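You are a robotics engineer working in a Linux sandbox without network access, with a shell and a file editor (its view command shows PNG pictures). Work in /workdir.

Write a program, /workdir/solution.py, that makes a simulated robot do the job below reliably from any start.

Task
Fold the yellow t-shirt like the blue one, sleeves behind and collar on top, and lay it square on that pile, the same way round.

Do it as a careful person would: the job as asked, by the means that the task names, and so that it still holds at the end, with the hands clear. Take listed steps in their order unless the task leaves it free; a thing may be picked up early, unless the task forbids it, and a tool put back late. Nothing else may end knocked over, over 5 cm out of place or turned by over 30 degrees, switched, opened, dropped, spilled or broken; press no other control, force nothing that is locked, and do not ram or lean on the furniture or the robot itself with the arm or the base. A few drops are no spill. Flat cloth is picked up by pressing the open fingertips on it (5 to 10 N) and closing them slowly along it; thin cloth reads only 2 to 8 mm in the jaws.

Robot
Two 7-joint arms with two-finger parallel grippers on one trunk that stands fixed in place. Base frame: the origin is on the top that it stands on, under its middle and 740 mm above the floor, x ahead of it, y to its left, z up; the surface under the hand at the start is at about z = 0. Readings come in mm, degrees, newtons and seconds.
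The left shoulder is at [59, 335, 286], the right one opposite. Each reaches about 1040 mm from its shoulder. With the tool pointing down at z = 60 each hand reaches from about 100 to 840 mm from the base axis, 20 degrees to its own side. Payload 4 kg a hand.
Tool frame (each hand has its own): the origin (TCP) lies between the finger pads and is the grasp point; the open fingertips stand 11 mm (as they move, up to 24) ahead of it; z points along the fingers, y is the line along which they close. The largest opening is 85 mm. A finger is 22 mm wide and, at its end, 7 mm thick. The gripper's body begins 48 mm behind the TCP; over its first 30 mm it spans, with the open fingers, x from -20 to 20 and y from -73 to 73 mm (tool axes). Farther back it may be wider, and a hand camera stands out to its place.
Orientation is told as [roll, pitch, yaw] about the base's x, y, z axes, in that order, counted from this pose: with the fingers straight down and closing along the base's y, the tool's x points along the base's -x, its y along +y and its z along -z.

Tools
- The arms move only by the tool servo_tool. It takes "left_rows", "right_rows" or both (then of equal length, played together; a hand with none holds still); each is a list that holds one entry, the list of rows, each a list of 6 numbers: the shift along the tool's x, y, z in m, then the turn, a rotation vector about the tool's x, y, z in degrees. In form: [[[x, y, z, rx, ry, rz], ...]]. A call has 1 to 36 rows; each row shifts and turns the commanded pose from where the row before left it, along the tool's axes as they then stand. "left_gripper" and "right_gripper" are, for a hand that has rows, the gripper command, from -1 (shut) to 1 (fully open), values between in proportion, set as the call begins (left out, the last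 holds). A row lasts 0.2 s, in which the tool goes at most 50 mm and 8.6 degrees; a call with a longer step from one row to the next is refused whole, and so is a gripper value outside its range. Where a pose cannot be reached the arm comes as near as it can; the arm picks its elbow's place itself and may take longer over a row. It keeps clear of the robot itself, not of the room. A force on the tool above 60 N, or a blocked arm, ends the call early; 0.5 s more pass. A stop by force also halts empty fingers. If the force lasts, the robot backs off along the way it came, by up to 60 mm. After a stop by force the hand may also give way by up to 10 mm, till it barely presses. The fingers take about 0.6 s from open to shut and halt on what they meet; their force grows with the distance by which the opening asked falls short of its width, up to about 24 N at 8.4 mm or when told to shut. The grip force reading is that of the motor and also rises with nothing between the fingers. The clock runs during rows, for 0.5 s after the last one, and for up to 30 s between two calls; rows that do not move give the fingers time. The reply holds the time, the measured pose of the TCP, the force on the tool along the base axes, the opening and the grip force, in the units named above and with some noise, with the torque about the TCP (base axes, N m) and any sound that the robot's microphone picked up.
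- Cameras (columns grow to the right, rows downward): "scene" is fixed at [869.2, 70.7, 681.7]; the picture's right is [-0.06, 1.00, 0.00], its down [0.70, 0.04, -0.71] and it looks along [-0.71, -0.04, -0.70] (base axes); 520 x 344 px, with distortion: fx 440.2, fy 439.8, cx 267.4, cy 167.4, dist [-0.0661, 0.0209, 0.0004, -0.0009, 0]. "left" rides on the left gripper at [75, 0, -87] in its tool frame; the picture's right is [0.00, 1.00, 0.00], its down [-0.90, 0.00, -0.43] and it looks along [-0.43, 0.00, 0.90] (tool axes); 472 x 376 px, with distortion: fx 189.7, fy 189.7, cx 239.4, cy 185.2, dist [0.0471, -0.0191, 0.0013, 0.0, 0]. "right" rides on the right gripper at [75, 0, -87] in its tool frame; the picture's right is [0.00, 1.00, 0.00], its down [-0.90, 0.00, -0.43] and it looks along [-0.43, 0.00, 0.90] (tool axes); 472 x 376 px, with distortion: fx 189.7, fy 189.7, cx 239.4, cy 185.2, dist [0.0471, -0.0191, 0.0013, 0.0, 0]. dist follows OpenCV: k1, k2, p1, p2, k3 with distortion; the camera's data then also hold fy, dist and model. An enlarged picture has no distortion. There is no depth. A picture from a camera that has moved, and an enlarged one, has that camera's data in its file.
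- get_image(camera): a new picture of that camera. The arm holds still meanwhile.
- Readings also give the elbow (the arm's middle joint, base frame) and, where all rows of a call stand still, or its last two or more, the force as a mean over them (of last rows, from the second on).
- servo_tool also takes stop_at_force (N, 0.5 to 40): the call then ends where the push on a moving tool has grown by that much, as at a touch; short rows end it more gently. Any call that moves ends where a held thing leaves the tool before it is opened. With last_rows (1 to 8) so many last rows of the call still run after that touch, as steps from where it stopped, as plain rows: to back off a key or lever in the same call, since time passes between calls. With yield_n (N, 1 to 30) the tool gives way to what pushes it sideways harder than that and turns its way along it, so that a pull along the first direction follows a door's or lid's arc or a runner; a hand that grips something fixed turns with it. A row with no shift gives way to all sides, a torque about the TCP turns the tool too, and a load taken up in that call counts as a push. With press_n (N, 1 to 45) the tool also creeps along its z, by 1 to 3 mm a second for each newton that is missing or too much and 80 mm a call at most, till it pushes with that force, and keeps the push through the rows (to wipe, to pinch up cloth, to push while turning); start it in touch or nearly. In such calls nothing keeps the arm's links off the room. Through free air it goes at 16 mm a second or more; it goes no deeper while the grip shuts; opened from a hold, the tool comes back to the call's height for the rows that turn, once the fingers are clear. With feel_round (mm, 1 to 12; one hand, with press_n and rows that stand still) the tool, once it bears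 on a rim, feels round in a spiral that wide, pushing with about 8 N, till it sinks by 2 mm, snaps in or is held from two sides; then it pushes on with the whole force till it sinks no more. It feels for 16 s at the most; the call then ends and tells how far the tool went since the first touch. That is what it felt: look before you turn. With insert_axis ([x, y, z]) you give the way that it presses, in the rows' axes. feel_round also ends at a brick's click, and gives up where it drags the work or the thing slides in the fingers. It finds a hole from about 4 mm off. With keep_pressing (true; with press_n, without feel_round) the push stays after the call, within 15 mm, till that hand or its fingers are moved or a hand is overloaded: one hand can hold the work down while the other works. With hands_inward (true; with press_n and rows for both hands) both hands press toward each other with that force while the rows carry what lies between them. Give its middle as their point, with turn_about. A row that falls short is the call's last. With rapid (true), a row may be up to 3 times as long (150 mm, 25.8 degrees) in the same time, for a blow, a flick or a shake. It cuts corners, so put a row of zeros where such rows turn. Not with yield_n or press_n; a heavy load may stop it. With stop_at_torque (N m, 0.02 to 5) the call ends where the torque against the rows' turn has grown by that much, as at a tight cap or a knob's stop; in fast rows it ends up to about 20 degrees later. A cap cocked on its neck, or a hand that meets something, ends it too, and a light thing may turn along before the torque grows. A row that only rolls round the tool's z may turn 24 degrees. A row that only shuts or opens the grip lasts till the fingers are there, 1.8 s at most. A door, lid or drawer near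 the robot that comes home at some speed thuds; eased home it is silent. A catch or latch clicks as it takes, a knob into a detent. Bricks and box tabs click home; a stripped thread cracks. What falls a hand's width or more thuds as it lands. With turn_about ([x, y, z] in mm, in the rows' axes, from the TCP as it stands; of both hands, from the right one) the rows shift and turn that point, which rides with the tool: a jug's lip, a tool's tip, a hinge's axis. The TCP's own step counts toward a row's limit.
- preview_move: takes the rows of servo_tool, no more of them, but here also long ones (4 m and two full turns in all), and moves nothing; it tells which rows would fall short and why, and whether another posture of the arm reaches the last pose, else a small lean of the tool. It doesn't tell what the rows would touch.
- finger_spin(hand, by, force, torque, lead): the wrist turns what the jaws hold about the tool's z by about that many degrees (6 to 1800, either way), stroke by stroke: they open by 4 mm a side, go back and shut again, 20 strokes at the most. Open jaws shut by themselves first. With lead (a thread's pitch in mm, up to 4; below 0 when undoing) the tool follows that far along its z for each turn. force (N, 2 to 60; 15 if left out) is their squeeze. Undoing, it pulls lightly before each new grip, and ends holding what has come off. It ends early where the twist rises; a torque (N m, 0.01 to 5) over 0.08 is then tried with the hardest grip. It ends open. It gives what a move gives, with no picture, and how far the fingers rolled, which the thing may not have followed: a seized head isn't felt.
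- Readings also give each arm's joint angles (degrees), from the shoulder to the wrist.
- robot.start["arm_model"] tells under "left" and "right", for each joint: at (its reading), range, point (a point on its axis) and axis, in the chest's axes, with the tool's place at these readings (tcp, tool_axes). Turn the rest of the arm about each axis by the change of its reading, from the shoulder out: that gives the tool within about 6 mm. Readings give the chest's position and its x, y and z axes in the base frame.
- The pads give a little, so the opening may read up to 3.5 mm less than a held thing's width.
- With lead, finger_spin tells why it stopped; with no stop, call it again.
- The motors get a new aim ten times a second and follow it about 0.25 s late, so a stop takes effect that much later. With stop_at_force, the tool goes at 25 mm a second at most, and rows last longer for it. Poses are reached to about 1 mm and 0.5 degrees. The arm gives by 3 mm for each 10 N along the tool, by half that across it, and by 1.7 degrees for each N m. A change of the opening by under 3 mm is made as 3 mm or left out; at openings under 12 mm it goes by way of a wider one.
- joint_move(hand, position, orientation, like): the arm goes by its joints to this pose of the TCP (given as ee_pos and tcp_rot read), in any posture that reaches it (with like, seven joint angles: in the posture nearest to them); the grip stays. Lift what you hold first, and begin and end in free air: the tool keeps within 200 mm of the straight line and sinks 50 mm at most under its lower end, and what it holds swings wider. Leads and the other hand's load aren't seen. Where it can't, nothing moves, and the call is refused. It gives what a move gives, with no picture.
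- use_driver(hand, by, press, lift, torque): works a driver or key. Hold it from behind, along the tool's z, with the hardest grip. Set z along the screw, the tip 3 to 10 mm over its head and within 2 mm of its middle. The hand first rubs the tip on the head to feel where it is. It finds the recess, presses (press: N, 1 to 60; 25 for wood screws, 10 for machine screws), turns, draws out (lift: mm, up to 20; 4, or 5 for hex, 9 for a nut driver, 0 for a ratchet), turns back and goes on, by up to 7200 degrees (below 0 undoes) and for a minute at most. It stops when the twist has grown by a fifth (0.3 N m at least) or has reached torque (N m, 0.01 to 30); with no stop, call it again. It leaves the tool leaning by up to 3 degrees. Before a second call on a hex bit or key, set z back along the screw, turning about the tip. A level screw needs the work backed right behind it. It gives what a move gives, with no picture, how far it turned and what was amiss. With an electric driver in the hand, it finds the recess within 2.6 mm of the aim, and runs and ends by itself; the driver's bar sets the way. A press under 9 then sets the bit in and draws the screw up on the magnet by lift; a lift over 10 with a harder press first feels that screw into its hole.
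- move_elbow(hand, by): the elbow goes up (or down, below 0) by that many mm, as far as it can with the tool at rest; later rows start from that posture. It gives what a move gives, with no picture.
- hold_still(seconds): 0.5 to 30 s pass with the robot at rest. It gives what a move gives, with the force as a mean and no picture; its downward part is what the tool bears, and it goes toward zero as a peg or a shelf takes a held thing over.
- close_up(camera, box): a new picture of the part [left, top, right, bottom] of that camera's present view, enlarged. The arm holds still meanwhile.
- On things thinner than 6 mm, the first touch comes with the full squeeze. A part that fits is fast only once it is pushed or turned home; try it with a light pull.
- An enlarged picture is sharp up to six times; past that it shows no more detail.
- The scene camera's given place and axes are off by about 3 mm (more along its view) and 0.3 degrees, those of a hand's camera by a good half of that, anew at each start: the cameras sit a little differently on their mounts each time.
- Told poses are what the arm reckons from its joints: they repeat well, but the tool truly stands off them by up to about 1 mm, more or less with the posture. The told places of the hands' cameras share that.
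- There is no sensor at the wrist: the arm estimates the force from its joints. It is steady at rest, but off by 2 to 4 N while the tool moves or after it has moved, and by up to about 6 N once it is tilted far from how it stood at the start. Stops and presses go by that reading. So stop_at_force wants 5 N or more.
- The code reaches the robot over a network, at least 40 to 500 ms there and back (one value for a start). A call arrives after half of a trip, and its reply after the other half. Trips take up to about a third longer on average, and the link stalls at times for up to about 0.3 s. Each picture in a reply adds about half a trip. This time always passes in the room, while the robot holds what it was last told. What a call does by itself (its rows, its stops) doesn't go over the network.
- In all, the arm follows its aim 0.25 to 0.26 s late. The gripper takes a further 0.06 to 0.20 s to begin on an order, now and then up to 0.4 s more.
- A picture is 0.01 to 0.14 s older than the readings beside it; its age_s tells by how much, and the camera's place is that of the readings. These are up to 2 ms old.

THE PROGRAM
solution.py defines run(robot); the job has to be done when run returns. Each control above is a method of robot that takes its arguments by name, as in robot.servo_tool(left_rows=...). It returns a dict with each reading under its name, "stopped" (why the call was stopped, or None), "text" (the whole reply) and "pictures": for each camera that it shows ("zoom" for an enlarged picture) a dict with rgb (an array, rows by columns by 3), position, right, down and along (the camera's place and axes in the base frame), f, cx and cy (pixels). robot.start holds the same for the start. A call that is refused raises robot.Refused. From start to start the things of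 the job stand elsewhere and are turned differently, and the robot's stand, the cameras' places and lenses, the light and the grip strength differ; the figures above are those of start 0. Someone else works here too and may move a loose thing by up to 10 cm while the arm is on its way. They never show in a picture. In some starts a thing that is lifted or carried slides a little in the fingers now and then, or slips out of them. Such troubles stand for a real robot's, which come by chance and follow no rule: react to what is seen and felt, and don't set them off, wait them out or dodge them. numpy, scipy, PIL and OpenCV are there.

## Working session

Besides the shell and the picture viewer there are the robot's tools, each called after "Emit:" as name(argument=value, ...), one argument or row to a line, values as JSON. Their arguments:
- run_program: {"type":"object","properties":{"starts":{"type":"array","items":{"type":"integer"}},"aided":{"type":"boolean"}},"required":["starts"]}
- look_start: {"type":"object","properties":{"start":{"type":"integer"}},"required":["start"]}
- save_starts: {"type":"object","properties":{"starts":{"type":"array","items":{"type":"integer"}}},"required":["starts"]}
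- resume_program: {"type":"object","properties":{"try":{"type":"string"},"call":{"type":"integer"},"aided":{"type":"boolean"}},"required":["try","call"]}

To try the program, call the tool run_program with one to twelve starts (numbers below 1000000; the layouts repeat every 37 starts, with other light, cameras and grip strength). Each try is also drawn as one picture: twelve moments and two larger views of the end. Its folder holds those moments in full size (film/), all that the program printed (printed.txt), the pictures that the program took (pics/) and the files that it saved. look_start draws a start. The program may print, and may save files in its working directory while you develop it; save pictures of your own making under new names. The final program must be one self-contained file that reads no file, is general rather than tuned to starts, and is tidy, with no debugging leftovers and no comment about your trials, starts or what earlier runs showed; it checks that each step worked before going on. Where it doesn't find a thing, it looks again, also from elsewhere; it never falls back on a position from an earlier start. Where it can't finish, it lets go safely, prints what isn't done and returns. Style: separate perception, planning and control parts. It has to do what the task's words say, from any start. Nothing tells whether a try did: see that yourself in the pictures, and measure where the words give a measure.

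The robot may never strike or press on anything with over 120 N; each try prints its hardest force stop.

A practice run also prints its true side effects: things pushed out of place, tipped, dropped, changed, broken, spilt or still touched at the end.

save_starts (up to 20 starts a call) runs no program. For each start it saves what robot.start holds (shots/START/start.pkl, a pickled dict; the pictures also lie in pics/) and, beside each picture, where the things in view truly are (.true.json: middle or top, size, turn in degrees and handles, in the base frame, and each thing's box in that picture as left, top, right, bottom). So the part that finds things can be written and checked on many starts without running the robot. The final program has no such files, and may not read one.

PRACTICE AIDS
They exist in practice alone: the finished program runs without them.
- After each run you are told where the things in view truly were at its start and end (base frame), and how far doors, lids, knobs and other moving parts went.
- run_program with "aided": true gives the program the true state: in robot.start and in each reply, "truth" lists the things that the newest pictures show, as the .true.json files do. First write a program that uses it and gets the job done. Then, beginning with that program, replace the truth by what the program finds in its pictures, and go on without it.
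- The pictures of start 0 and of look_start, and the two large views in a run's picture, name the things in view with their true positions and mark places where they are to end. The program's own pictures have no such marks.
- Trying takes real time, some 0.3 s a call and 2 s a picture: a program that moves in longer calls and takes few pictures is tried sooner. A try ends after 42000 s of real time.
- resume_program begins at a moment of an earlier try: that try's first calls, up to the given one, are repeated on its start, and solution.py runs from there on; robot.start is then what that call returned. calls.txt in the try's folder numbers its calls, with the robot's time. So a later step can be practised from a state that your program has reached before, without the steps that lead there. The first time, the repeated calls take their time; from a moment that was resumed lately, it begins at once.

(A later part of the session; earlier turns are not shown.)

Emit:
run_program(
  starts=[2222,2225,2231,2232,2233,2234,2236,2239,2241,2252,2220,2223],
  aided=true,
)

```text
start 2222: the program ran to its end; ended at 485 s after 164 calls; force stops 0; side effects: child tee is still touched; picture: runs/034_start2222/film.png
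truly, at the start (base frame, mm): yellow t-shirt middle [257.0, -110.0, 31.0], its own corners (two of the hem, then the upper outer ends) [[281.0, -89.0, 2.0], [252.0, -93.0, 1.0], [162.0, -61.0, 1.0], [316.0, -197.0, 2.0]], the middle of its top edge [231.0, -155.0, 2.0], 21% lying open
truly, at the end (base frame, mm): yellow t-shirt middle [296.0, -114.0, 10.0], its own corners (two of the hem, then the upper outer ends) [[73.0, -127.0, 2.0], [233.0, -35.0, 29.0], [452.0, -198.0, 6.0], [260.0, 8.0, 9.0]], the middle of its top edge [417.0, -45.0, 1.0], 44% lying open; folded blue t-shirt middle [285.0, 308.0, 31.0], turned 75.0 degrees; folded red t-shirt middle [278.0, 319.0, 10.0], turned 72.0 degrees; orange pill pot middle [338.0, 125.0, -382.0], turned 90.0 degrees
Beginning again: a fold could not be made
dev limit

start 2225: the program ran to its end; ended at 251 s after 98 calls; force stops 0; side effects: none; picture: runs/034_start2225/film.png
truly, at the start (base frame, mm): yellow t-shirt middle [272.0, -130.0, 31.0], its own corners (two of the hem, then the upper outer ends) [[302.0, -141.0, 2.0], [284.0, -117.0, 1.0], [270.0, -23.0, 1.0], [223.0, -222.0, 2.0]], the middle of its top edge [219.0, -129.0, 2.0], 21% lying open; folded blue t-shirt middle [521.0, 77.0, 31.0], turned 14.0 degrees; folded red t-shirt middle [525.0, 84.0, 10.0], turned 12.0 degrees
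truly, at the end (base frame, mm): yellow t-shirt middle [537.0, 59.0, 55.0], its own corners (two of the hem, then the upper outer ends) [[491.0, 133.0, 51.0], [545.0, 143.0, 49.0], [494.0, 90.0, 51.0], [569.0, 93.0, 61.0]], the middle of its top edge [517.0, 179.0, 43.0], 28% lying open
The yellow shirt lies folded on the pile.

start 2231: the program ran to its end; ended at 295 s after 98 calls; force stops 0; side effects: none; picture: runs/034_start2231/film.png
truly, at the start (base frame, mm): yellow t-shirt middle [315.0, 33.0, 31.0], its own corners (two of the hem, then the upper outer ends) [[347.0, 36.0, 2.0], [321.0, 50.0, 1.0], [267.0, 128.0, 1.0], [312.0, -71.0, 2.0]], the middle of its top edge [268.0, 12.0, 2.0], 21% lying open; folded blue t-shirt middle [276.0, 425.0, 31.0], turned 86.0 degrees; folded red t-shirt middle [266.0, 438.0, 10.0], turned 83.0 degrees
truly, at the end (base frame, mm): yellow t-shirt middle [285.0, 421.0, 57.0], its own corners (two of the hem, then the upper outer ends) [[211.0, 370.0, 56.0], [217.0, 466.0, 52.0], [229.0, 422.0, 56.0], [230.0, 416.0, 68.0]], the middle of its top edge [165.0, 435.0, 43.0], 29% lying open; folded blue t-shirt middle [276.0, 425.0, 31.0], turned 86.0 degrees; folded red t-shirt middle [266.0, 438.0, 10.0], turned 83.0 degrees
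The yellow shirt lies folded on the pile.

start 2232: the program ran to its end; ended at 483 s after 169 calls; force stops 0; side effects: child tee is still touched; picture: runs/034_start2232/film.png
truly, at the start (base frame, mm): yellow t-shirt middle [341.0, -167.0, 31.0], its own corners (two of the hem, then the upper outer ends) [[367.0, -185.0, 2.0], [356.0, -157.0, 1.0], [364.0, -63.0, 1.0], [272.0, -246.0, 2.0]], the middle of its top edge [290.0, -154.0, 2.0], 21% lying open; folded blue t-shirt middle [591.0, 104.0, 31.0], turned 69.0 degrees; folded red t-shirt middle [585.0, 116.0, 10.0], turned 66.0 degrees
truly, at the end (base frame, mm): yellow t-shirt middle [214.0, 154.0, 8.0], its own corners (two of the hem, then the upper outer ends) [[395.0, 7.0, 19.0], [270.0, 200.0, 21.0], [121.0, 141.0, 20.0], [337.0, 258.0, 1.0]], the middle of its top edge [135.0, 289.0, 15.0], 56% lying open; folded red t-shirt middle [585.0, 116.0, 10.0], turned 66.0 degrees; folded blue t-shirt middle [591.0, 104.0, 31.0], turned 69.0 degrees
Beginning again: the folded shirt is not square
dev limit

start 2233: the program ran to its end; ended at 270 s after 99 calls; force stops 0; side effects: none; picture: runs/034_start2233/film.png
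truly, at the start (base frame, mm): yellow t-shirt middle [227.0, 52.0, 31.0], its own corners (two of the hem, then the upper outer ends) [[257.0, 40.0, 2.0], [239.0, 64.0, 1.0], [227.0, 158.0, 1.0], [177.0, -40.0, 2.0]], the middle of its top edge [175.0, 54.0, 2.0], 21% lying open; folded blue t-shirt middle [591.0, 277.0, 31.0], turned 45.0 degrees
truly, at the end (base frame, mm): yellow t-shirt middle [603.0, 271.0, 54.0], its own corners (two of the hem, then the upper outer ends) [[524.0, 300.0, 49.0], [567.0, 355.0, 53.0], [550.0, 283.0, 50.0], [566.0, 306.0, 64.0]], the middle of its top edge [519.0, 361.0, 43.0], 29% lying open; folded blue t-shirt middle [591.0, 277.0, 31.0], turned 45.0 degrees
The yellow shirt lies folded on the pile.

start 2234: the program ran to its end; ended at 485 s after 188 calls; force stops 0; side effects: child tee is still touched; picture: runs/034_start2234/film.png
truly, at the start (base frame, mm): yellow t-shirt middle [80.0, -134.0, 31.0], its own corners (two of the hem, then the upper outer ends) [[61.0, -160.0, 2.0], [89.0, -149.0, 1.0], [183.0, -162.0, 1.0], [5.0, -61.0, 2.0]], the middle of its top edge [96.0, -84.0, 2.0], 21% lying open; folded blue t-shirt middle [372.0, -454.0, 31.0], turned -16.0 degrees; folded red t-shirt middle [384.0, -449.0, 10.0], turned -18.0 degrees
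truly, at the end (base frame, mm): yellow t-shirt middle [393.0, 43.0, 16.0], its own corners (two of the hem, then the upper outer ends) [[360.0, 20.0, 14.0], [361.0, -97.0, 2.0], [466.0, -87.0, 3.0], [394.0, -4.0, 1.0]], the middle of its top edge [470.0, 23.0, 2.0], 33% lying open; folded blue t-shirt middle [372.0, -454.0, 31.0], turned -16.0 degrees; folded red t-shirt middle [384.0, -449.0, 10.0], turned -18.0 degrees
Beginning again: the folded shirt does not lie square on the pile
A move was broken off: stopped in row 12 (left hand): the held thing left the tool; the commanded pose is now the measured one
dev limit

start 2236: the program ran to its end; ended at 263 s after 98 calls; force stops 0; side effects: none; picture: runs/034_start2236/film.png
truly, at the start (base frame, mm): yellow t-shirt middle [199.0, -140.0, 31.0], its own corners (two of the hem, then the upper outer ends) [[219.0, -166.0, 2.0], [216.0, -136.0, 1.0], [254.0, -49.0, 1.0], [109.0, -193.0, 2.0]], the middle of its top edge [155.0, -112.0, 2.0], 21% lying open; folded blue t-shirt middle [551.0, 191.0, 31.0], turned 33.0 degrees; folded red t-shirt middle [555.0, 206.0, 10.0], turned 30.0 degrees
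truly, at the end (base frame, mm): yellow t-shirt middle [552.0, 182.0, 55.0], its own corners (two of the hem, then the upper outer ends) [[479.0, 231.0, 46.0], [560.0, 279.0, 48.0], [540.0, 188.0, 56.0], [536.0, 246.0, 62.0]], the middle of its top edge [488.0, 284.0, 43.0], 30% lying open
The yellow shirt lies folded on the pile.

start 2239: the program ran to its end; ended at 329 s after 115 calls; force stops 0; side effects: none; picture: runs/034_start2239/film.png
truly, at the start (base frame, mm): yellow t-shirt middle [245.0, -158.0, 31.0], its own corners (two of the hem, then the upper outer ends) [[275.0, -169.0, 2.0], [257.0, -145.0, 1.0], [242.0, -52.0, 1.0], [197.0, -251.0, 2.0]], the middle of its top edge [192.0, -157.0, 2.0], 21% lying open; folded blue t-shirt middle [482.0, 48.0, 31.0], turned 74.0 degrees; folded red t-shirt middle [477.0, 61.0, 10.0], turned 72.0 degrees
truly, at the end (base frame, mm): yellow t-shirt middle [494.0, 37.0, 56.0], its own corners (two of the hem, then the upper outer ends) [[394.0, 40.0, 45.0], [422.0, 96.0, 51.0], [441.0, 47.0, 51.0], [448.0, -38.0, 63.0]], the middle of its top edge [382.0, 83.0, 43.0], 27% lying open
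The yellow shirt lies folded on the pile.

start 2241: the program ran to its end; ended at 271 s after 99 calls; force stops 0; side effects: none; picture: runs/034_start2241/film.png
truly, at the start (base frame, mm): yellow t-shirt middle [335.0, -112.0, 31.0], its own corners (two of the hem, then the upper outer ends) [[361.0, -92.0, 2.0], [331.0, -95.0, 1.0], [243.0, -58.0, 1.0], [390.0, -202.0, 2.0]], the middle of its top edge [308.0, -156.0, 2.0], 21% lying open; folded blue t-shirt middle [439.0, 199.0, 31.0], turned 83.0 degrees; folded red t-shirt middle [430.0, 215.0, 10.0], turned 80.0 degrees
truly, at the end (base frame, mm): yellow t-shirt middle [453.0, 204.0, 54.0], its own corners (two of the hem, then the upper outer ends) [[367.0, 189.0, 54.0], [373.0, 249.0, 46.0], [381.0, 181.0, 53.0], [434.0, 255.0, 57.0]], the middle of its top edge [332.0, 208.0, 43.0], 28% lying open; folded blue t-shirt middle [439.0, 199.0, 31.0], turned 83.0 degrees; folded red t-shirt middle [430.0, 215.0, 10.0], turned 80.0 degrees
The yellow shirt lies folded on the pile.

start 2252: the program ran to its end; ended at 260 s after 99 calls; force stops 0; side effects: none; picture: runs/034_start2252/film.png
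truly, at the start (base frame, mm): yellow t-shirt middle [300.0, -19.0, 31.0], its own corners (two of the hem, then the upper outer ends) [[331.0, -28.0, 2.0], [311.0, -6.0, 1.0], [291.0, 87.0, 1.0], [257.0, -115.0, 2.0]], the middle of its top edge [248.0, -21.0, 2.0], 21% lying open; folded blue t-shirt middle [632.0, 125.0, 31.0], turned 45.0 degrees; folded red t-shirt middle [631.0, 139.0, 10.0], turned 42.0 degrees
truly, at the end (base frame, mm): yellow t-shirt middle [642.0, 112.0, 55.0], its own corners (two of the hem, then the upper outer ends) [[571.0, 140.0, 58.0], [624.0, 211.0, 51.0], [593.0, 123.0, 52.0], [615.0, 163.0, 65.0]], the middle of its top edge [554.0, 198.0, 43.0], 30% lying open
The yellow shirt lies folded on the pile.

start 2220: the program ran to its end; ended at 277 s after 98 calls; force stops 0; side effects: none; picture: runs/034_start2220/film.png
truly, at the start (base frame, mm): yellow t-shirt middle [473.0, 36.0, 31.0], its own corners (two of the hem, then the upper outer ends) [[505.0, 40.0, 2.0], [478.0, 53.0, 1.0], [419.0, 128.0, 1.0], [476.0, -69.0, 2.0]], the middle of its top edge [427.0, 11.0, 2.0], 21% lying open; folded blue t-shirt middle [540.0, 350.0, 31.0], turned 64.0 degrees; folded red t-shirt middle [536.0, 356.0, 10.0], turned 61.0 degrees
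truly, at the end (base frame, mm): yellow t-shirt middle [553.0, 350.0, 56.0], its own corners (two of the hem, then the upper outer ends) [[457.0, 361.0, 52.0], [495.0, 420.0, 51.0], [545.0, 356.0, 56.0], [540.0, 393.0, 61.0]], the middle of its top edge [441.0, 398.0, 43.0], 29% lying open
The yellow shirt lies folded on the pile.

start 2223: the program ran to its end; ended at 279 s after 100 calls; force stops 0; side effects: none; picture: runs/034_start2223/film.png
truly, at the start (base frame, mm): yellow t-shirt middle [360.0, 15.0, 31.0], its own corners (two of the hem, then the upper outer ends) [[392.0, 18.0, 2.0], [366.0, 32.0, 1.0], [312.0, 110.0, 1.0], [357.0, -89.0, 2.0]], the middle of its top edge [313.0, -7.0, 2.0], 21% lying open; folded blue t-shirt middle [313.0, 337.0, 31.0], turned 64.0 degrees; folded red t-shirt middle [309.0, 344.0, 10.0], turned 61.0 degrees
truly, at the end (base frame, mm): yellow t-shirt middle [325.0, 337.0, 54.0], its own corners (two of the hem, then the upper outer ends) [[233.0, 332.0, 50.0], [269.0, 400.0, 46.0], [270.0, 378.0, 66.0], [296.0, 381.0, 64.0]], the middle of its top edge [212.0, 381.0, 43.0], 30% lying open; folded blue t-shirt middle [313.0, 337.0, 31.0], turned 64.0 degrees; folded red t-shirt middle [309.0, 344.0, 10.0], turned 61.0 degrees
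The yellow shirt lies folded on the pile.
```

```bash
cd /workdir && python3 dev/sum.py 034; for s in 2222 2232 2234; do echo "--- $s"; grep -v '^#' runs/034_start$s/log.txt | cut -c1-170 | grep -v 'MATCH\|PILE' | head -50; done
```

```text
2220 L0 SHsssshFF flaws 0.59 0.59 0.43 | 188x220 f0.43 185x226 f0.39 (6.2,-3.9) -0.8 ['1342']
2222 L2 SHHsssshhhPSSS flaws 0.41 0.40 0.41 | [] ['1656']
2223 L3 SHsssshFF flaws 0.79 0.73 0.37 | 184x223 f0.30 192x230 f0.44 (5.9,-1.) 2.0 ['1343']
2225 L5 SHsssshFF flaws 0.53 0.53 0.51 | 182x216 f0.55 184x222 f0.42 (14.5,4.7) -3.2 ['1221']
2231 L11 SHsssshFF flaws 0.92 0.71 0.60 | 179x222 f0.43 185x229 f0.72 (-0.4,-0.7) -0.7 ['1597']
2232 L12 SHHsssshFFPSSSSSS flaws 0.87 0.64 0.77 | 181x216 f0.85 189x228 f1.02 (4.4,4.) 1.5 ['2048']
2233 L13 SHsssshFF flaws 0.56 0.57 0.46 | 188x219 f0.43 193x230 f0.46 (7.6,0.6) -3.4 ['1240']
2234 L14 SHHsssshFFPPPSP flaws 0.42 0.76 0.56 | 176x210 f0.77 175x209 f0.83 (-5.7,22.2) 8.0 ['2286']
2236 L16 SHsssshFF flaws 0.83 0.36 0.46 | 181x218 f0.44 193x226 f0.42 (-2.6,-3.5) -0.5 ['1275']
2239 L19 SHHsssshFF flaws 0.86 0.49 0.62 | 172x214 f0.70 174x227 f0.72 (-5.6,-0.3) -4.4 ['1632']
2241 L21 SHsssshFF flaws 0.44 0.46 0.44 | 174x217 f0.64 182x227 f0.42 (6.4,2.5) -2.1 ['1354']
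2252 L32 SHsssshFF flaws 0.44 0.49 0.43 | 186x226 f0.39 197x227 f0.42 (0.5,2.9) 2.1 ['1225']
--- 2222
  TABLE [[502, -570], [502, 600], [-40, 600], [-40, -570]]
  FRAMES 37s [('6.9', '(487,-147,160.0)'), ('12.4', '(225,91,285.0)'), ('14.1', '(492,-224,155.0)')]
  SHIRT k01 (30118, True, 175, 0)
  HEM None
== SPREAD [[155.0, -59.0], [354.0, -128.0]] cost 0.3 plan 0.9 (292,87,260.0)
== take cost 0.9 {'left': [148, -56, 3, -19, -16, 6], 'right': [354, -128, 0, -19, -1, 0]}
  SHIRT k02 (93903, True, 659, 355)
  HEM [[448.0, 28.0], [151.0, 68.0]]
== HEMLAY 0s up True cost 9.8 plan 3.4 (487,-147,160.0) rest None roll 73
== take cost 3.4 {'right': [441, 25, 0, 172, 0, 0], 'left': [156, 63, 0, -8, 0, 0]}
  SHIRT k03 (145237, True, 0, 1158)
  flaw 0.67
  HEM [[124.0, 148.0], [18.0, -136.0]]
== HEMLAY 0s up False cost 9.9 plan 3.5 (487,-147,160.0) rest None roll 375
== take cost 3.5 {'left': [128, 147, 3, -111, 6, 15], 'right': [21, -138, 2, 69, -5, -13]}
  SHIRT k04 (153265, True, 0, 667)
  flaw 0.49
  SIDE [[236.0, 110.0], [147.0, 427.0]]
  SIDE [[235.0, 109.0], [154.0, 426.0]]
  flaw 0.48
  SIDE [[235.0, 109.0], [154.0, 426.0]]
== take cost 0.7 {'right': [307, -329, 1, -21, -6, 2], 'left': [41, -143, 0, -21, 0, 0]}
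  SHIRT k05 (114519, True, 0, 624)
  flaw 0.33
  SIDE [[234.0, 110.0], [147.0, 424.0]]
== take cost 1.3 {'right': [465, 107, 0, 161, 0, 0], 'left': [134, 132, 3, -19, -17, 6]}
  SHIRT k06 (72676, True, 0, 306)
  flaw 0.41
  STRIP [  1.  68. 436.   0.]
== take cost 4.8 {'left': [101, 71, 0, 70, 1, 1], 'right': [55, -59, 0, -110, -1, -1]}
  SHIRT k07 (72519, True, 0, 343)
  flaw 0.40
  STRIP [  1.  69. 436.   0.]
== take cost 4.9 {'left': [102, 72, 0, 70, 1, 2], 'right': [55, -60, 0, -110, -1, -2]}
  SHIRT k08 (72528, True, 0, 332)
  flaw 0.41
  STRIP [  1.  69. 437.   0.]
== take cost 4.9 {'left': [102, 72, 0, 70, 1, 2], 'right': [55, -59, 0, -110, -1, -2]}
  SHIRT k09 (74336, True, 0, 71)
  HEM None
== PULL [61.0, -56.0] cost 0.2 plan 0.9 (431,-24,180.0)
== take cost 0.9 {'left': [61, -56, 0, -92, 0, 0]}
  SHIRT k10 (47480, True, 0, 0)
  HEM None
== SPREAD [[484.0, -82.0], [166.0, -27.0]] cost 0.3 plan 0.9 (292,87,260.0)
== take cost 0.9 {'right': [484, -82, 0, 170, 0, 0], 'left': [159, -26, 3, -10, -18, 3]}
  SHIRT k11 (103958, True, 0, 588)
  HEM None
== SPREAD [[420.0, 6.0], [47.0, -161.0]] cost 0.3 plan 1.1 (292,87,260.0)
== take cost 1.1 {'right': [420, 6, 0, 24, 0, 0], 'left': [40, -164, 3, 24, -16, -7]}
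--- 2232
  TABLE [[859, 87], [363, 600], [-40, 600], [-40, -600], [172, -600]]
  FRAMES 36s [('2.9', '(320,-227,100.0)'), ('4.5', '(332,-299,100.0)'), ('4.8', '(467,-263,125.0)')]
  SHIRT k01 (30441, True, 247, 0)
  HEM None
== SPREAD [[363.0, -58.0], [341.0, -272.0]] cost 0.8 plan 1.5 (325,309,250.0)
== take cost 1.5 {'left': [364, -51, 3, -96, 2, 17], 'right': [341, -272, 0, -96, 0, 1]}
  SHIRT k02 (90491, True, 562, 2794)
  HEM [[463.0, 237.0], [165.0, 291.0]]
== HEMLAY 1s up True cost 5.5 plan 1.6 (467,-263,125.0) rest None roll 177
== take cost 1.6 {'right': [457, 234, 0, 170, 0, 0], 'left': [163, 287, 5, -10, -30, 5]}
  SHIRT k03 (139435, True, 0, 961)
  flaw 0.80
  HEM [[347.0, 167.0], [95.0, 7.0]]
== HEMLAY 0s up False cost 3.0 plan 0.7 (320,-227,100.0) rest None roll 376
== take cost 0.7 {'left': [344, 161, 0, 32, 0, 0], 'right': [103, 7, 0, 32, 0, 0]}
  SHIRT k04 (141853, True, 0, 841)
  flaw 0.87
  SIDE [[223.0, 117.0], [140.0, 425.0]]
  SIDE [[160.0, 81.0], [146.0, 427.0]]
  flaw 0.87
  SIDE [[161.0, 82.0], [146.0, 427.0]]
== take cost 1.6 {'right': [155, -188, 4, 101, 4, -22], 'left': [100, 168, 3, -79, -4, 18]}
  SHIRT k05 (108789, True, 0, 620)
  flaw 0.64
  SIDE [[225.0, 119.0], [139.0, 422.0]]
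== take cost 0.8 {'right': [519, -63, 0, 102, 0, 0], 'left': [369, 214, 0, -78, 0, 0]}
  SHIRT k06 (74301, True, 0, 0)
  flaw 0.77
  STRIP [ -0.  70. 435.   0.]
== take cost 1.3 {'left': [302, 215, 2, 11, -10, -2], 'right': [167, 188, 1, 191, -8, -2]}
  SHIRT k07 (37320, True, 0, 0)
  FOLDED (302,-98,106.0) [181. 216.] flaw 0.85 rel [ -4.4 122.3]
== take cost 2.4 {'left': [338, 5, 3, 16, -10, -3], 'right': [216, -30, 3, 16, 10, 3]}
  SHIRT k08 (40921, True, 695, 0)
  FOLDED (601,106,340.8) [189. 228.] flaw 1.02 rel [4.4 4. ]
  SHIRT k09 (52208, True, 893, 0)
  HEM None
== PULL [514.0, 125.0] cost 0.0 plan 0.0 (420,12,215.0)
== take cost 0.0 {'left': [514, 125, 39, -103, 0, 0]}
  SHIRT k10 (59992, True, 333, 4208)
  HEM None
== SPREAD [[526.0, -8.0], [199.0, -158.0]] cost inf plan -1.0 None
== SPREAD [[526.0, -8.0], [195.0, -90.0]] cost inf plan -1.0 None
== SPREAD [[526.0, -8.0], [238.0, -152.0]] cost inf plan -1.0 None
== SPREAD [[285.0, 26.0], [199.0, -158.0]] cost 0.6 plan 1.2 (227,-249,70.0)
== take cost 1.2 {'left': [285, 25, 0, 65, -1, -2], 'right': [196, -164, 3, 65, -7, -14]}
  SHIRT k11 (87053, True, 560, 0)
  HEM None
== SPREAD [[269.0, -302.0], [468.0, -48.0]] cost 0.9 plan 1.7 (325,309,250.0)
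== take cost 1.7 {'right': [265, -308, 2, 52, -9, -11], 'left': [473, -43, 3, -128, 11, 14]}
--- 2234
  TABLE [[735, -388], [741, -37], [104, 600], [-40, 600], [-40, -600], [516, -600]]
  FRAMES 58s [('6.3', '(325,-278,95.0)'), ('6.6', '(393,-229,110.0)'), ('6.7', '(387,-271,105.0)')]
  SHIRT k01 (30261, True, 256, 0)
  HEM None
== SPREAD [[-26.0, -134.0], [186.0, -166.0]] cost 0.5 plan 1.4 (318,-209,90.0)
== take cost 1.4 {'right': [-19, -135, 3, -8, 17, -2], 'left': [185, -166, 0, -8, -1, 0]}
  SHIRT k02 (89802, True, 600, 507)
  HEM [[144.0, -169.0], [448.0, -156.0]]
== HEMLAY 0s up True cost 7.0 plan 1.7 (325,-278,95.0) rest None roll 74
== take cost 1.7 {'left': [143, -165, 3, 3, -18, -1], 'right': [441, -152, 0, 3, 0, 0]}
  SHIRT k03 (146882, True, 0, 0)
  flaw 0.46
  HEM [[437.0, 174.0], [133.0, 137.0]]
== HEMLAY 0s up False cost 6.7 plan 1.3 (325,-278,95.0) rest None roll 376
== take cost 1.3 {'left': [432, 169, 0, -173, 0, 0], 'right': [139, 133, 0, 7, 0, 0]}
  SHIRT k04 (148747, True, 0, 0)
  flaw 0.42
  SIDE [[233.0, 112.0], [141.0, 424.0]]
  SIDE [[231.0, 114.0], [150.0, 423.0]]
  flaw 0.42
  SIDE [[231.0, 114.0], [150.0, 423.0]]
== take cost 1.3 {'right': [85, -185, 4, 95, 2, -22], 'left': [138, 143, 2, -85, -1, 12]}
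  SHIRT k05 (105602, True, 0, 0)
  flaw 0.76
  SIDE [[220.0, 111.0], [131.0, 420.0]]
== take cost 1.4 {'right': [533, -129, 0, 97, 0, 0], 'left': [405, 173, 3, -83, -2, 18]}
  SHIRT k06 (71468, True, 0, 0)
  flaw 0.56
  STRIP [ -1.  65. 435.   0.]
== take cost 1.1 {'right': [343, 165, 2, 6, -11, -1], 'left': [214, 151, 2, -174, -11, -1]}
  SHIRT k07 (35777, True, 0, 0)
  FOLDED (314,-146,96.8) [176. 210.] flaw 0.77 rel [  2.  122.4]
== take cost 3.4 {'right': [364, -54, 3, 7, -11, -1], 'left': [235, -69, 2, -173, -7, -1]}
  SHIRT k08 (35511, True, 1059, 130)
  FOLDED (355,-477,263.2) [175. 209.] flaw 0.83 rel [-5.7 22.2]
  SHIRT k09 (45423, True, 1239, 170)
  HEM None
== PULL [407.0, -377.0] cost 0.0 plan 0.0 (482,-96,130.0)
== take cost 0.0 {'right': [407, -377, 39, -27, 0, 0]}
  SHIRT k10 (43969, True, 789, 221)
  HEM None
== PULL [389.0, -382.0] cost 0.0 plan 0.0 (482,-96,130.0)
== take cost 0.0 {'right': [389, -382, 39, -10, 0, 0]}
  SHIRT k11 (44399, True, 794, 152)
  HEM None
== PULL [429.0, -400.0] cost 0.0 plan 0.0 (482,-96,130.0)
== take cost 0.0 {'right': [429, -400, 39, -34, 0, 0]}
  SHIRT k12 (28663, True, 0, 0)
  HEM None
== SPREAD [[391.0, -73.0], [298.0, 127.0]] cost 0.0 plan 0.4 (318,-209,90.0)
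```

View /workdir/tmp/a.png

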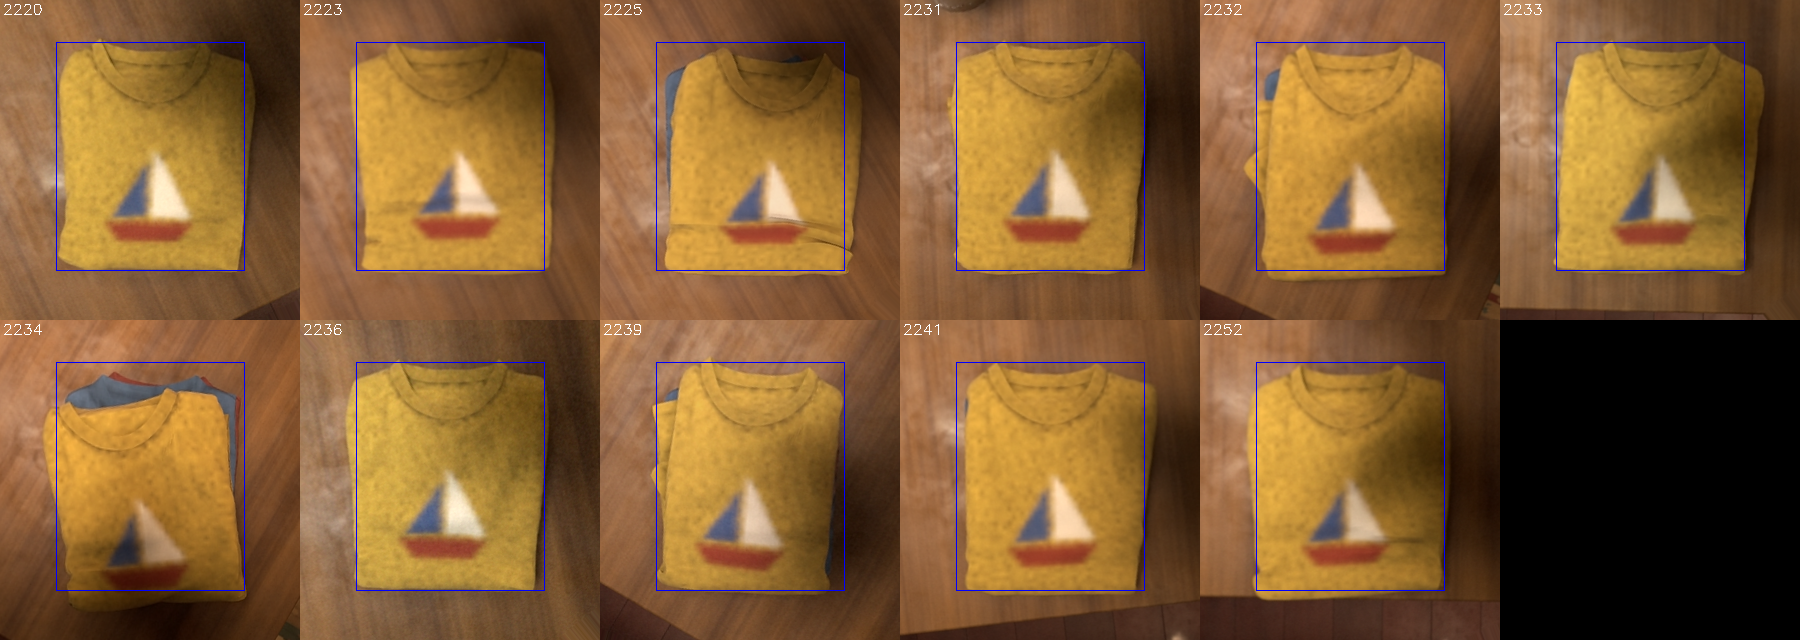

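```bash
cd /workdir && grep -n 'STRIP' -A12 runs/034_start2222/log.txt | head -30 | cut -c1-220; echo; grep -n 'FOLDED (314' -A16 runs/034_start2234/log.txt | cut -c1-200; cat dev/lays.py
```

```text
109:  STRIP [  1.  68. 436.   0.]
110-== take cost 4.8 {'left': [101, 71, 0, 70, 1, 1], 'right': [55, -59, 0, -110, -1, -1]}
111-# 82 joint 6s t 235.2  l[103, 74, 194] F[-0.1, 0.9, 1.7] w28.5 g0
112-# 83 joint 6s t 244.2  r[54, -63, 194] F[0.1, 0.1, 1.6] w27.5 g0
113-# 84 pic left {'top_z': 27.0, 'lies_open': 0.5, 'own_corners': [[82.0, 0.0, 21.0], [92.0, 12.0, 21.0], [381.0, -147.0, 26.0], [411.0, -61.0, 14.0]], 'neck': [481.0, -139.0, 2.0]} ([285.0, 308.0, 31.0], 75.0)
114-# 85 pic right {'top_z': 27.0, 'lies_open': 0.5, 'own_corners': [[82.0, 0.0, 21.0], [92.0, 12.0, 21.0], [381.0, -147.0, 26.0], [411.0, -61.0, 14.0]], 'neck': [481.0, -139.0, 2.0]} ([285.0, 308.0, 31.0], 75.0)
115-# 86 servo 1s t 246.0  l[101, 70, 54] F[0.1, 0.3, 2.3] w34.5 g0 r[55, -58, 63] F[-0.5, 2.2, 0.7] w34.5 g0 row 3 (row 3: the arm would meet the robot's body; short by 9.0 mm and 1.0 degrees)
116-# 87 servo 2s t 246.8 STOP stopped in row 2 (right hand): the arm was blocked (arm near l[101, 70, 54] F[0.2, 2.0, 0.0] w34.5 g0 r[55, -59, 63] F[-0.2, 0.5, -0.1] w34.5 g0 row 1 (row 1: the arm would meet the robot's
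117-# 88 servo 1s t 248.2  l[102, 74, 194] F[1.4, 0.2, 0.0] w34.5 g0 r[54, -63, 193] F[-1.1, 0.7, -0.7] w34.5 g0
118-# 89 joint 6s t 257.3  l[381, 520, 324] F[0.6, -0.2, 1.4] w34.5 g0
119-# 90 joint 6s t 265.9  r[221, -139, 502] F[-1.1, -0.6, -1.2] w34.5 g0
120-# 91 pic right {'top_z': 27.0, 'lies_open': 0.5, 'own_corners': [[82.0, 0.0, 21.0], [92.0, 12.0, 21.0], [381.0, -147.0, 26.0], [411.0, -61.0, 14.0]], 'neck': [481.0, -139.0, 2.0]} ([285.0, 308.0, 31.0], 75.0)
121-  SHIRT k07 (72519, True, 0, 343)
--
124:  STRIP [  1.  69. 436.   0.]
125-== take cost 4.9 {'left': [102, 72, 0, 70, 1, 2], 'right': [55, -60, 0, -110, -1, -2]}
126-# 93 joint 6s t 275.6  l[103, 74, 193] F[2.0, 1.5, 2.0] w34.5 g0
127-# 94 joint 6s t 284.5  r[54, -64, 194] F[-0.9, -0.4, 1.0] w34.5 g0
128-# 95 pic left {'top_z': 27.0, 'lies_open': 0.5, 'own_corners': [[82.0, 0.0, 21.0], [92.0, 12.0, 21.0], [381.0, -147.0, 26.0], [411.0, -61.0, 14.0]], 'neck': [481.0, -139.0, 2.0]} ([285.0, 308.0, 31.0], 75.0)
129-# 96 pic right {'top_z': 27.0, 'lies_open': 0.5, 'own_corners': [[82.0, 0.0, 21.0], [92.0, 12.0, 21.0], [381.0, -147.0, 26.0], [411.0, -61.0, 14.0]], 'neck': [481.0, -139.0, 2.0]} ([285.0, 308.0, 31.0], 75.0)
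130-# 97 servo 1s t 286.3  l[101, 72, 54] F[0.6, -0.2, 1.3] w34.5 g0 r[54, -59, 71] F[-0.1, 0.2, 1.2] w34.5 g0 row 3 (row 3: the arm would meet the robot's body; short by 18.0 mm and 1.0 degrees)
131-# 98 servo 1s t 287.8  l[103, 75, 194] F[-0.4, 0.0, 0.3] w34.5 g0 r[54, -63, 194] F[-0.1, 0.1, -0.5] w34.5 g0
132-# 99 joint 6s t 296.9  l[380, 520, 324] F[1.7, -1.5, -0.1] w34.5 g0
133-# 100 joint 6s t 305.4  r[221, -138, 502] F[-1.3, 0.3, -0.8] w34.5 g0
134-# 101 pic right {'top_z': 27.0, 'lies_open': 0.5, 'own_corners': [[82.0, 0.0, 21.0], [92.0, 12.0, 21.0], [381.0, -147.0, 26.0], [411.0, -61.0, 14.0]], 'neck': [481.0, -139.0, 2.0]} ([285.0, 308.0, 31.0], 75.0)
135-  SHIRT k08 (72528, True, 0, 332)
136-  MATCH (484,-137,160.4) 4.9 9.6 [-80. 438.]
--
138:  STRIP [  1.  69. 437.   0.]
139-== take cost 4.9 {'left': [102, 72, 0, 70, 1, 2], 'right': [55, -59, 0, -110, -1, -2]}

125:  FOLDED (314,-146,96.8) [176. 210.] flaw 0.77 rel [  2.  122.4]
126-== take cost 3.4 {'right': [364, -54, 3, 7, -11, -1], 'left': [235, -69, 2, -173, -7, -1]}
127-# 96 joint 2s t 267.3  r[380, -521, 324] F[1.7, -0.2, -0.4] w27.6 g0
128-# 97 joint 4s t 273.4  r[374, -52, 195] F[-0.6, -0.5, 0.0] w27.6 g0
129-# 98 joint 4s t 279.1  l[242, -68, 194] F[-1.0, 2.9, 0.2] w28.0 g0
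130-# 99 pic right {'top_z': 38.0, 'lies_open': 0.26, 'own_corners': [[294.0, -238.0, 4.0], [354.0, -230.0, 6.0], [276.0, -161.0, 16.0], [364.0, -139.0, 14.0]], 'neck': [320.0, -247.0, 2.0]} ([372.0, 
131-# 100 pic left {'top_z': 38.0, 'lies_open': 0.26, 'own_corners': [[294.0, -238.0, 4.0], [354.0, -230.0, 6.0], [276.0, -161.0, 16.0], [364.0, -139.0, 14.0]], 'neck': [320.0, -247.0, 2.0]} ([372.0, 
132-# 101 servo 3s t 280.4  l[238, -68, 57] F[1.0, 2.4, -0.5] w48.0 g0 r[368, -52, 56] F[0.6, 0.0, -0.2] w48.9 g0
133-# 102 servo 19s t 281.6  l[238, -69, 29] F[-1.1, 2.7, 6.4] w48.4 g1 r[369, -52, 30] F[1.3, -1.0, 11.1] w49.1 g2
134-# 103 servo 59s t 283.7  l[239, -70, 32] F[2.0, -2.2, 6.1] w8.4 g18 r[369, -51, 33] F[1.4, -1.5, 8.0] w8.0 g33
135-# 104 servo 121s t 289.9  l[279, -506, 80] F[1.7, 1.6, 0.9] w8.0 g17 r[410, -562, 80] F[-2.4, 1.9, 3.9] w7.1 g32
136-# 105 servo 25s t 292.0  l[265, -519, 244] F[0.4, 2.6, 0.1] w28.0 g0 r[415, -577, 252] F[1.0, -0.2, -1.7] w28.4 g0
137-# 106 joint 4s t 298.1  l[381, 520, 324] F[0.5, 0.1, 0.1] w28.0 g0
138-# 107 joint 3s t 303.2  r[304, -432, 392] F[1.0, -1.7, -0.6] w28.4 g0
139-# 108 pic right {'top_z': 77.0, 'lies_open': 0.26, 'own_corners': [[353.0, -384.0, 65.0], [415.0, -400.0, 54.0], [325.0, -445.0, 54.0], [421.0, -456.0, 58.0]], 'neck': [360.0, -374.0, 43.0]} ([372
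140-  SHIRT k08 (35511, True, 1059, 130)
141-  FOLDED (355,-477,263.2) [175. 209.] flaw 0.83 rel [-5.7 22.2]
"""lays.py RUNS: every flat lay with face flag and the look after it"""
import sys,re,glob,pickle,numpy as np,cv2
exec(open('src/00_head.py').read()+open('src/10_see.py').read())
tiles=[]
for d in sorted(sum((glob.glob('runs/%s_start*'%a) for a in sys.argv[1:]),[])):
    L=open(d+'/log.txt').read()
    for m in re.finditer(r'== HEMLAY \S+ up (\w+) cost \S+ plan \S+ \((.*?)\) rest None(.*?)SHIRT (k\d+)[^\n]*\n  MATCH \((.*?)\) (\S+) (\S+)',L,re.S):
        if '==' in m[3].replace('== take',''): continue
        a=[float(x) for x in m[5].split(',')]; fr=Frame(np.array(a[:2]),a[2]); K=pickle.load(open('%s/%s_look.pkl'%(d,m[4]),'rb'))
        g=Grid((0,0),1,1); uu,vv=np.meshgrid(np.arange(-260,260,2.),np.arange(-30,470,2.)); g.points=fr.world(np.stack([uu,vv],-1)); rgb,_=g.sample(K['p'],3)
        im=np.ascontiguousarray(np.clip(rgb*215/np.percentile(rgb,98),0,255).astype('u1')[...,::-1]); cv2.putText(im,d[-4:]+' '+m[1]+' '+m[7],(2,14),0,.5,(255,255,255)); tiles.append((m[1],im))
tiles=[t for _,t in sorted(tiles,key=lambda e:e[0])]
n=min(len(tiles),7)
while len(tiles)%n: tiles.append(tiles[0]*0)
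cv2.imwrite('tmp/a.png',np.vstack([np.hstack(tiles[i:i+n]) for i in range(0,len(tiles),n)]))
```

```bash
cd /workdir && ls runs/034_start2222/film | head -20; grep -l "meet the robot's body" runs/0[23]*/log.txt; grep -h "meet the robot's body" runs/0[23]*/log.txt | cut -c1-250 | head -20; python3 -c "
import cv2,numpy as np
a=cv2.imread('start0/pics/000_scene.png'); cv2.imwrite('tmp/a.png',cv2.resize(a[:200,60:460],None,fx=3,fy=3,interpolation=cv2.INTER_CUBIC))"
```

```text
00_0s.png
01_16s.png
02_53s.png
03_76s.png
04_108s.png
05_143s.png
06_177s.png
07_226s.png
08_276s.png
09_335s.png
10_426s.png
11_485s.png
runs/022_start2087/log.txt
runs/026_start2143/log.txt
runs/033_start2214/log.txt
runs/034_start2222/log.txt
# 36 servo 75s t 111.7  l[370, -85, 239] F[-0.2, -0.3, 0.4] w3.2 g30 r[126, -261, 244] F[1.1, 0.7, 1.9] w1.5 g29 row 28 (row 28: the arm would meet the robot's body; short by 8.0 mm and 0.0 degrees)
# 82 servo 151s t 245.4  l[369, -85, 238] F[-0.9, 1.2, 0.9] w1.5 g28 r[131, -269, 251] F[3.5, 0.8, 4.0] w1.5 g28 row 30 (row 30: the arm would meet the robot's body; short by 19.0 mm and 1.0 degrees)
# 98 servo 137s t 299.6  l[349, -56, 196] F[0.3, -0.6, 0.1] w1.5 g29 r[122, -255, 238] F[1.2, -0.1, 0.7] w2.0 g29 row 31 (row 31: the arm would meet the robot's body; short by 53.0 mm and 3.0 degrees)
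# 71 servo 1s t 204.1  l[73, 27, 62] F[3.1, 0.8, -0.2] w33.6 g0 r[32, -93, 55] F[-0.7, 1.2, 2.7] w34.4 g0 row 2 (row 2: the arm would meet the robot's body; short by 7.0 mm and 0.0 degrees)
# 87 servo 5s t 240.2  l[179, 38, 28] F[1.4, 2.1, 6.6] w34.4 g1 r[72, -60, 34] F[-0.8, 1.0, 0.0] w34.0 g0 row 2 (row 2: the arm would meet the robot's body; short by 8.0 mm and 0.0 degrees)
# 86 servo 1s t 246.0  l[101, 70, 54] F[0.1, 0.3, 2.3] w34.5 g0 r[55, -58, 63] F[-0.5, 2.2, 0.7] w34.5 g0 row 3 (row 3: the arm would meet the robot's body; short by 9.0 mm and 1.0 degrees)
# 87 servo 2s t 246.8 STOP stopped in row 2 (right hand): the arm was blocked (arm near l[101, 70, 54] F[0.2, 2.0, 0.0] w34.5 g0 r[55, -59, 63] F[-0.2, 0.5, -0.1] w34.5 g0 row 1 (row 1: the arm would meet the robot's body; short by 13.0 mm and 1.0 de
# 97 servo 1s t 286.3  l[101, 72, 54] F[0.6, -0.2, 1.3] w34.5 g0 r[54, -59, 71] F[-0.1, 0.2, 1.2] w34.5 g0 row 3 (row 3: the arm would meet the robot's body; short by 18.0 mm and 1.0 degrees)
# 107 servo 1s t 325.8  l[102, 72, 54] F[0.3, -0.1, 1.1] w34.5 g0 r[55, -59, 70] F[-0.7, -0.1, 1.6] w34.5 g0 row 3 (row 3: the arm would meet the robot's body; short by 16.0 mm and 1.0 degrees)
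# 121 servo 9s t 364.0  l[62, -56, 31] F[1.0, 0.0, 1.4] w34.5 g0 row 2 (row 2: the arm would meet the robot's body; short by 7.0 mm and 0.0 degrees)
```

View /workdir/tmp/a.png

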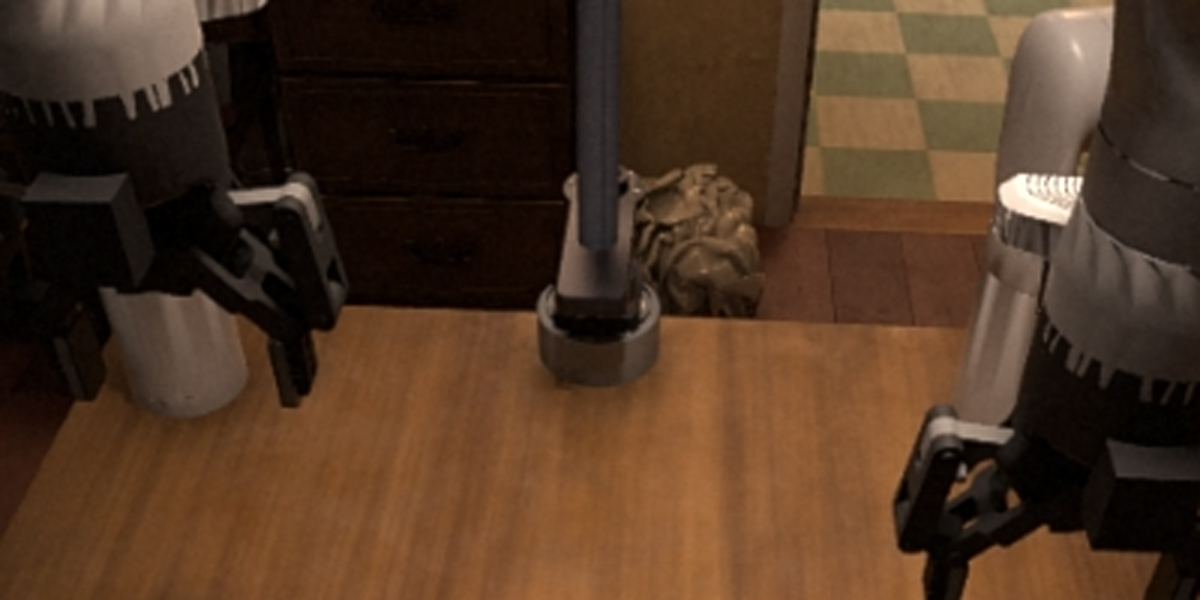

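```bash
cd /workdir && cat dev/shakes.py; python3 dev/shakes.py tmp/a.png 8 3.2 runs/034_start2232:3-16 runs/034_start2222:9-12 runs/034_start2234:7-13; grep -h '^==' runs/034_start2232/log.txt | tail -12 | cut -c1-130
```

```text
"""shakes.py OUT COLS CELL RUNDIR:FIRST-LAST ...: looks with the points pinched next"""
import sys,pickle,glob,re
exec(open('src/00_head.py').read()+open('src/10_see.py').read())
out,cols,cell=sys.argv[1],int(sys.argv[2]),float(sys.argv[3]); tiles=[]
for arg in sys.argv[4:]:
    d,r=arg.split(':'); lo,hi=map(int,r.split('-')); L=open(d+'/log.txt').read()
    for m in re.finditer(r'SHIRT k(\d+)(.*?)(?=SHIRT k|\Z)',L,re.S):
        if not lo<=int(m[1])<=hi or ('== take' not in m[2] and m.end()<len(L)): continue
        k=pickle.load(open('%s/k%s_look.pkl'%(d,m[1]),'rb')); s=see_shirt(k['p'],k['c'],k['r'],k['h'],k['table']); g=Grid(middle(s.outline) if s else k['c'],300,cell)
        rgb,seen=g.sample(k['p'],k['h']); im=np.ascontiguousarray((np.clip(rgb*(230/np.percentile(rgb[seen],98)),0,255)*(.4+.6*seen[...,None])).astype('u1')[...,::-1])
        t=re.search(r'== take cost \S+ (.*)',m[2])
        for p in (eval(t[1]).values() if t else []): cv2.circle(im,tuple(np.round((np.array(p[:2])-g.corner)/cell).astype(int).tolist()),5,(255,0,0),2)
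        y=[t for t in k['truth'] or [] if 'yellow' in t['name']]
        for i,p in enumerate(y[0]['own_corners']+[y[0]['neck']] if y else []): cv2.circle(im,tuple(np.round((np.array(p[:2])-g.corner)/cell).astype(int).tolist()),3,[(0,0,255),(0,160,0),(255,255,255)][i//2],-1)
        w=re.findall(r' w(\S+) g(\d+)',m[2]); w=[x for x in w if float(x[0])<22]
        im=np.ascontiguousarray(im[::-1]); cv2.putText(im,d[-4:]+' k'+m[1]+' '+' '.join(x[0] for x in w[:2]),(2,14),0,.5,(255,255,255)); tiles.append(im)
while len(tiles)%cols: tiles.append(tiles[0]*0)
cv2.imwrite(out,np.vstack([np.hstack(tiles[i:i+cols]) for i in range(0,len(tiles),cols)]))
== take cost 2.4 {'left': [338, 5, 3, 16, -10, -3], 'right': [216, -30, 3, 16, 10, 3]}
== PULL [514.0, 125.0] cost 0.0 plan 0.0 (420,12,215.0)
== take cost 0.0 {'left': [514, 125, 39, -103, 0, 0]}
== SPREAD [[526.0, -8.0], [199.0, -158.0]] cost inf plan -1.0 None
== SPREAD [[526.0, -8.0], [195.0, -90.0]] cost inf plan -1.0 None
== SPREAD [[526.0, -8.0], [238.0, -152.0]] cost inf plan -1.0 None
== SPREAD [[285.0, 26.0], [199.0, -158.0]] cost 0.6 plan 1.2 (227,-249,70.0)
== take cost 1.2 {'left': [285, 25, 0, 65, -1, -2], 'right': [196, -164, 3, 65, -7, -14]}
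== SPREAD [[269.0, -302.0], [468.0, -48.0]] cost 0.9 plan 1.7 (325,309,250.0)
== take cost 1.7 {'right': [265, -308, 2, 52, -9, -11], 'left': [473, -43, 3, -128, 11, 14]}
== SPREAD [[336.0, 259.0], [62.0, 107.0]] cost 0.6 plan 1.2 (227,-249,70.0)
== take cost 1.2 {'left': [336, 259, 0, -151, 0, 0], 'right': [56, 103, 3, 29, -16, -9]}
```

View /workdir/tmp/a.png

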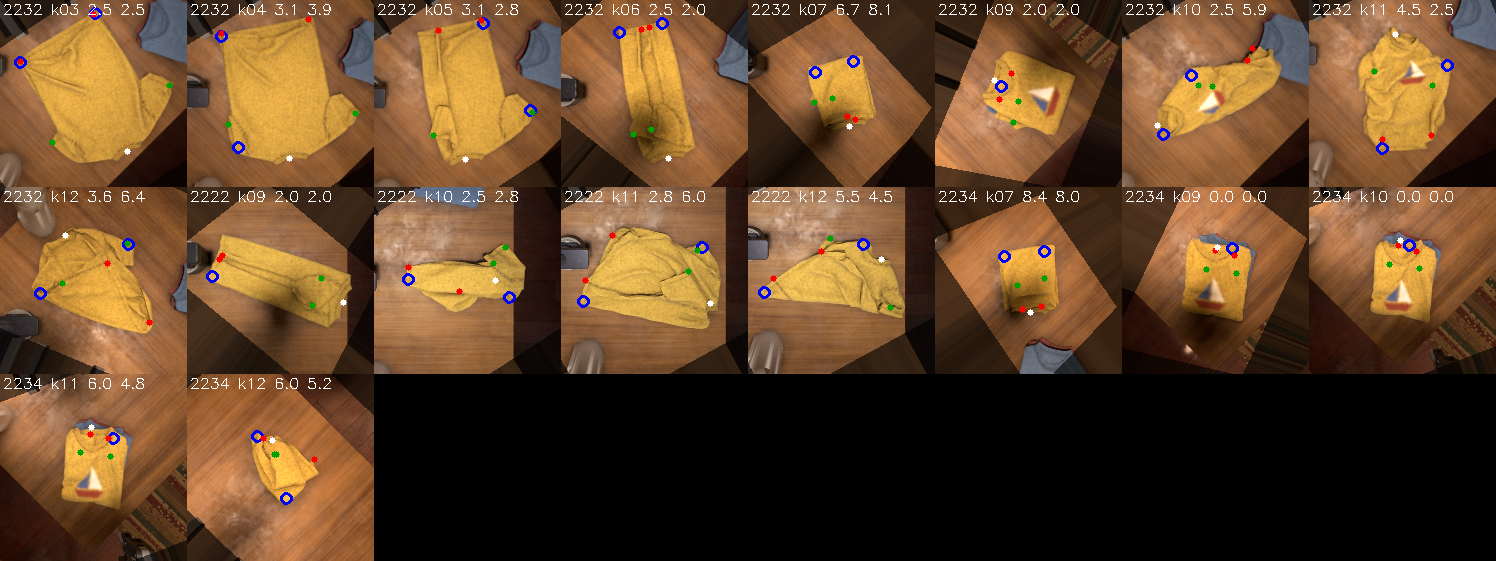

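```bash
cd /workdir && python3 dev/lays.py 034
```

```text
(no output)
```

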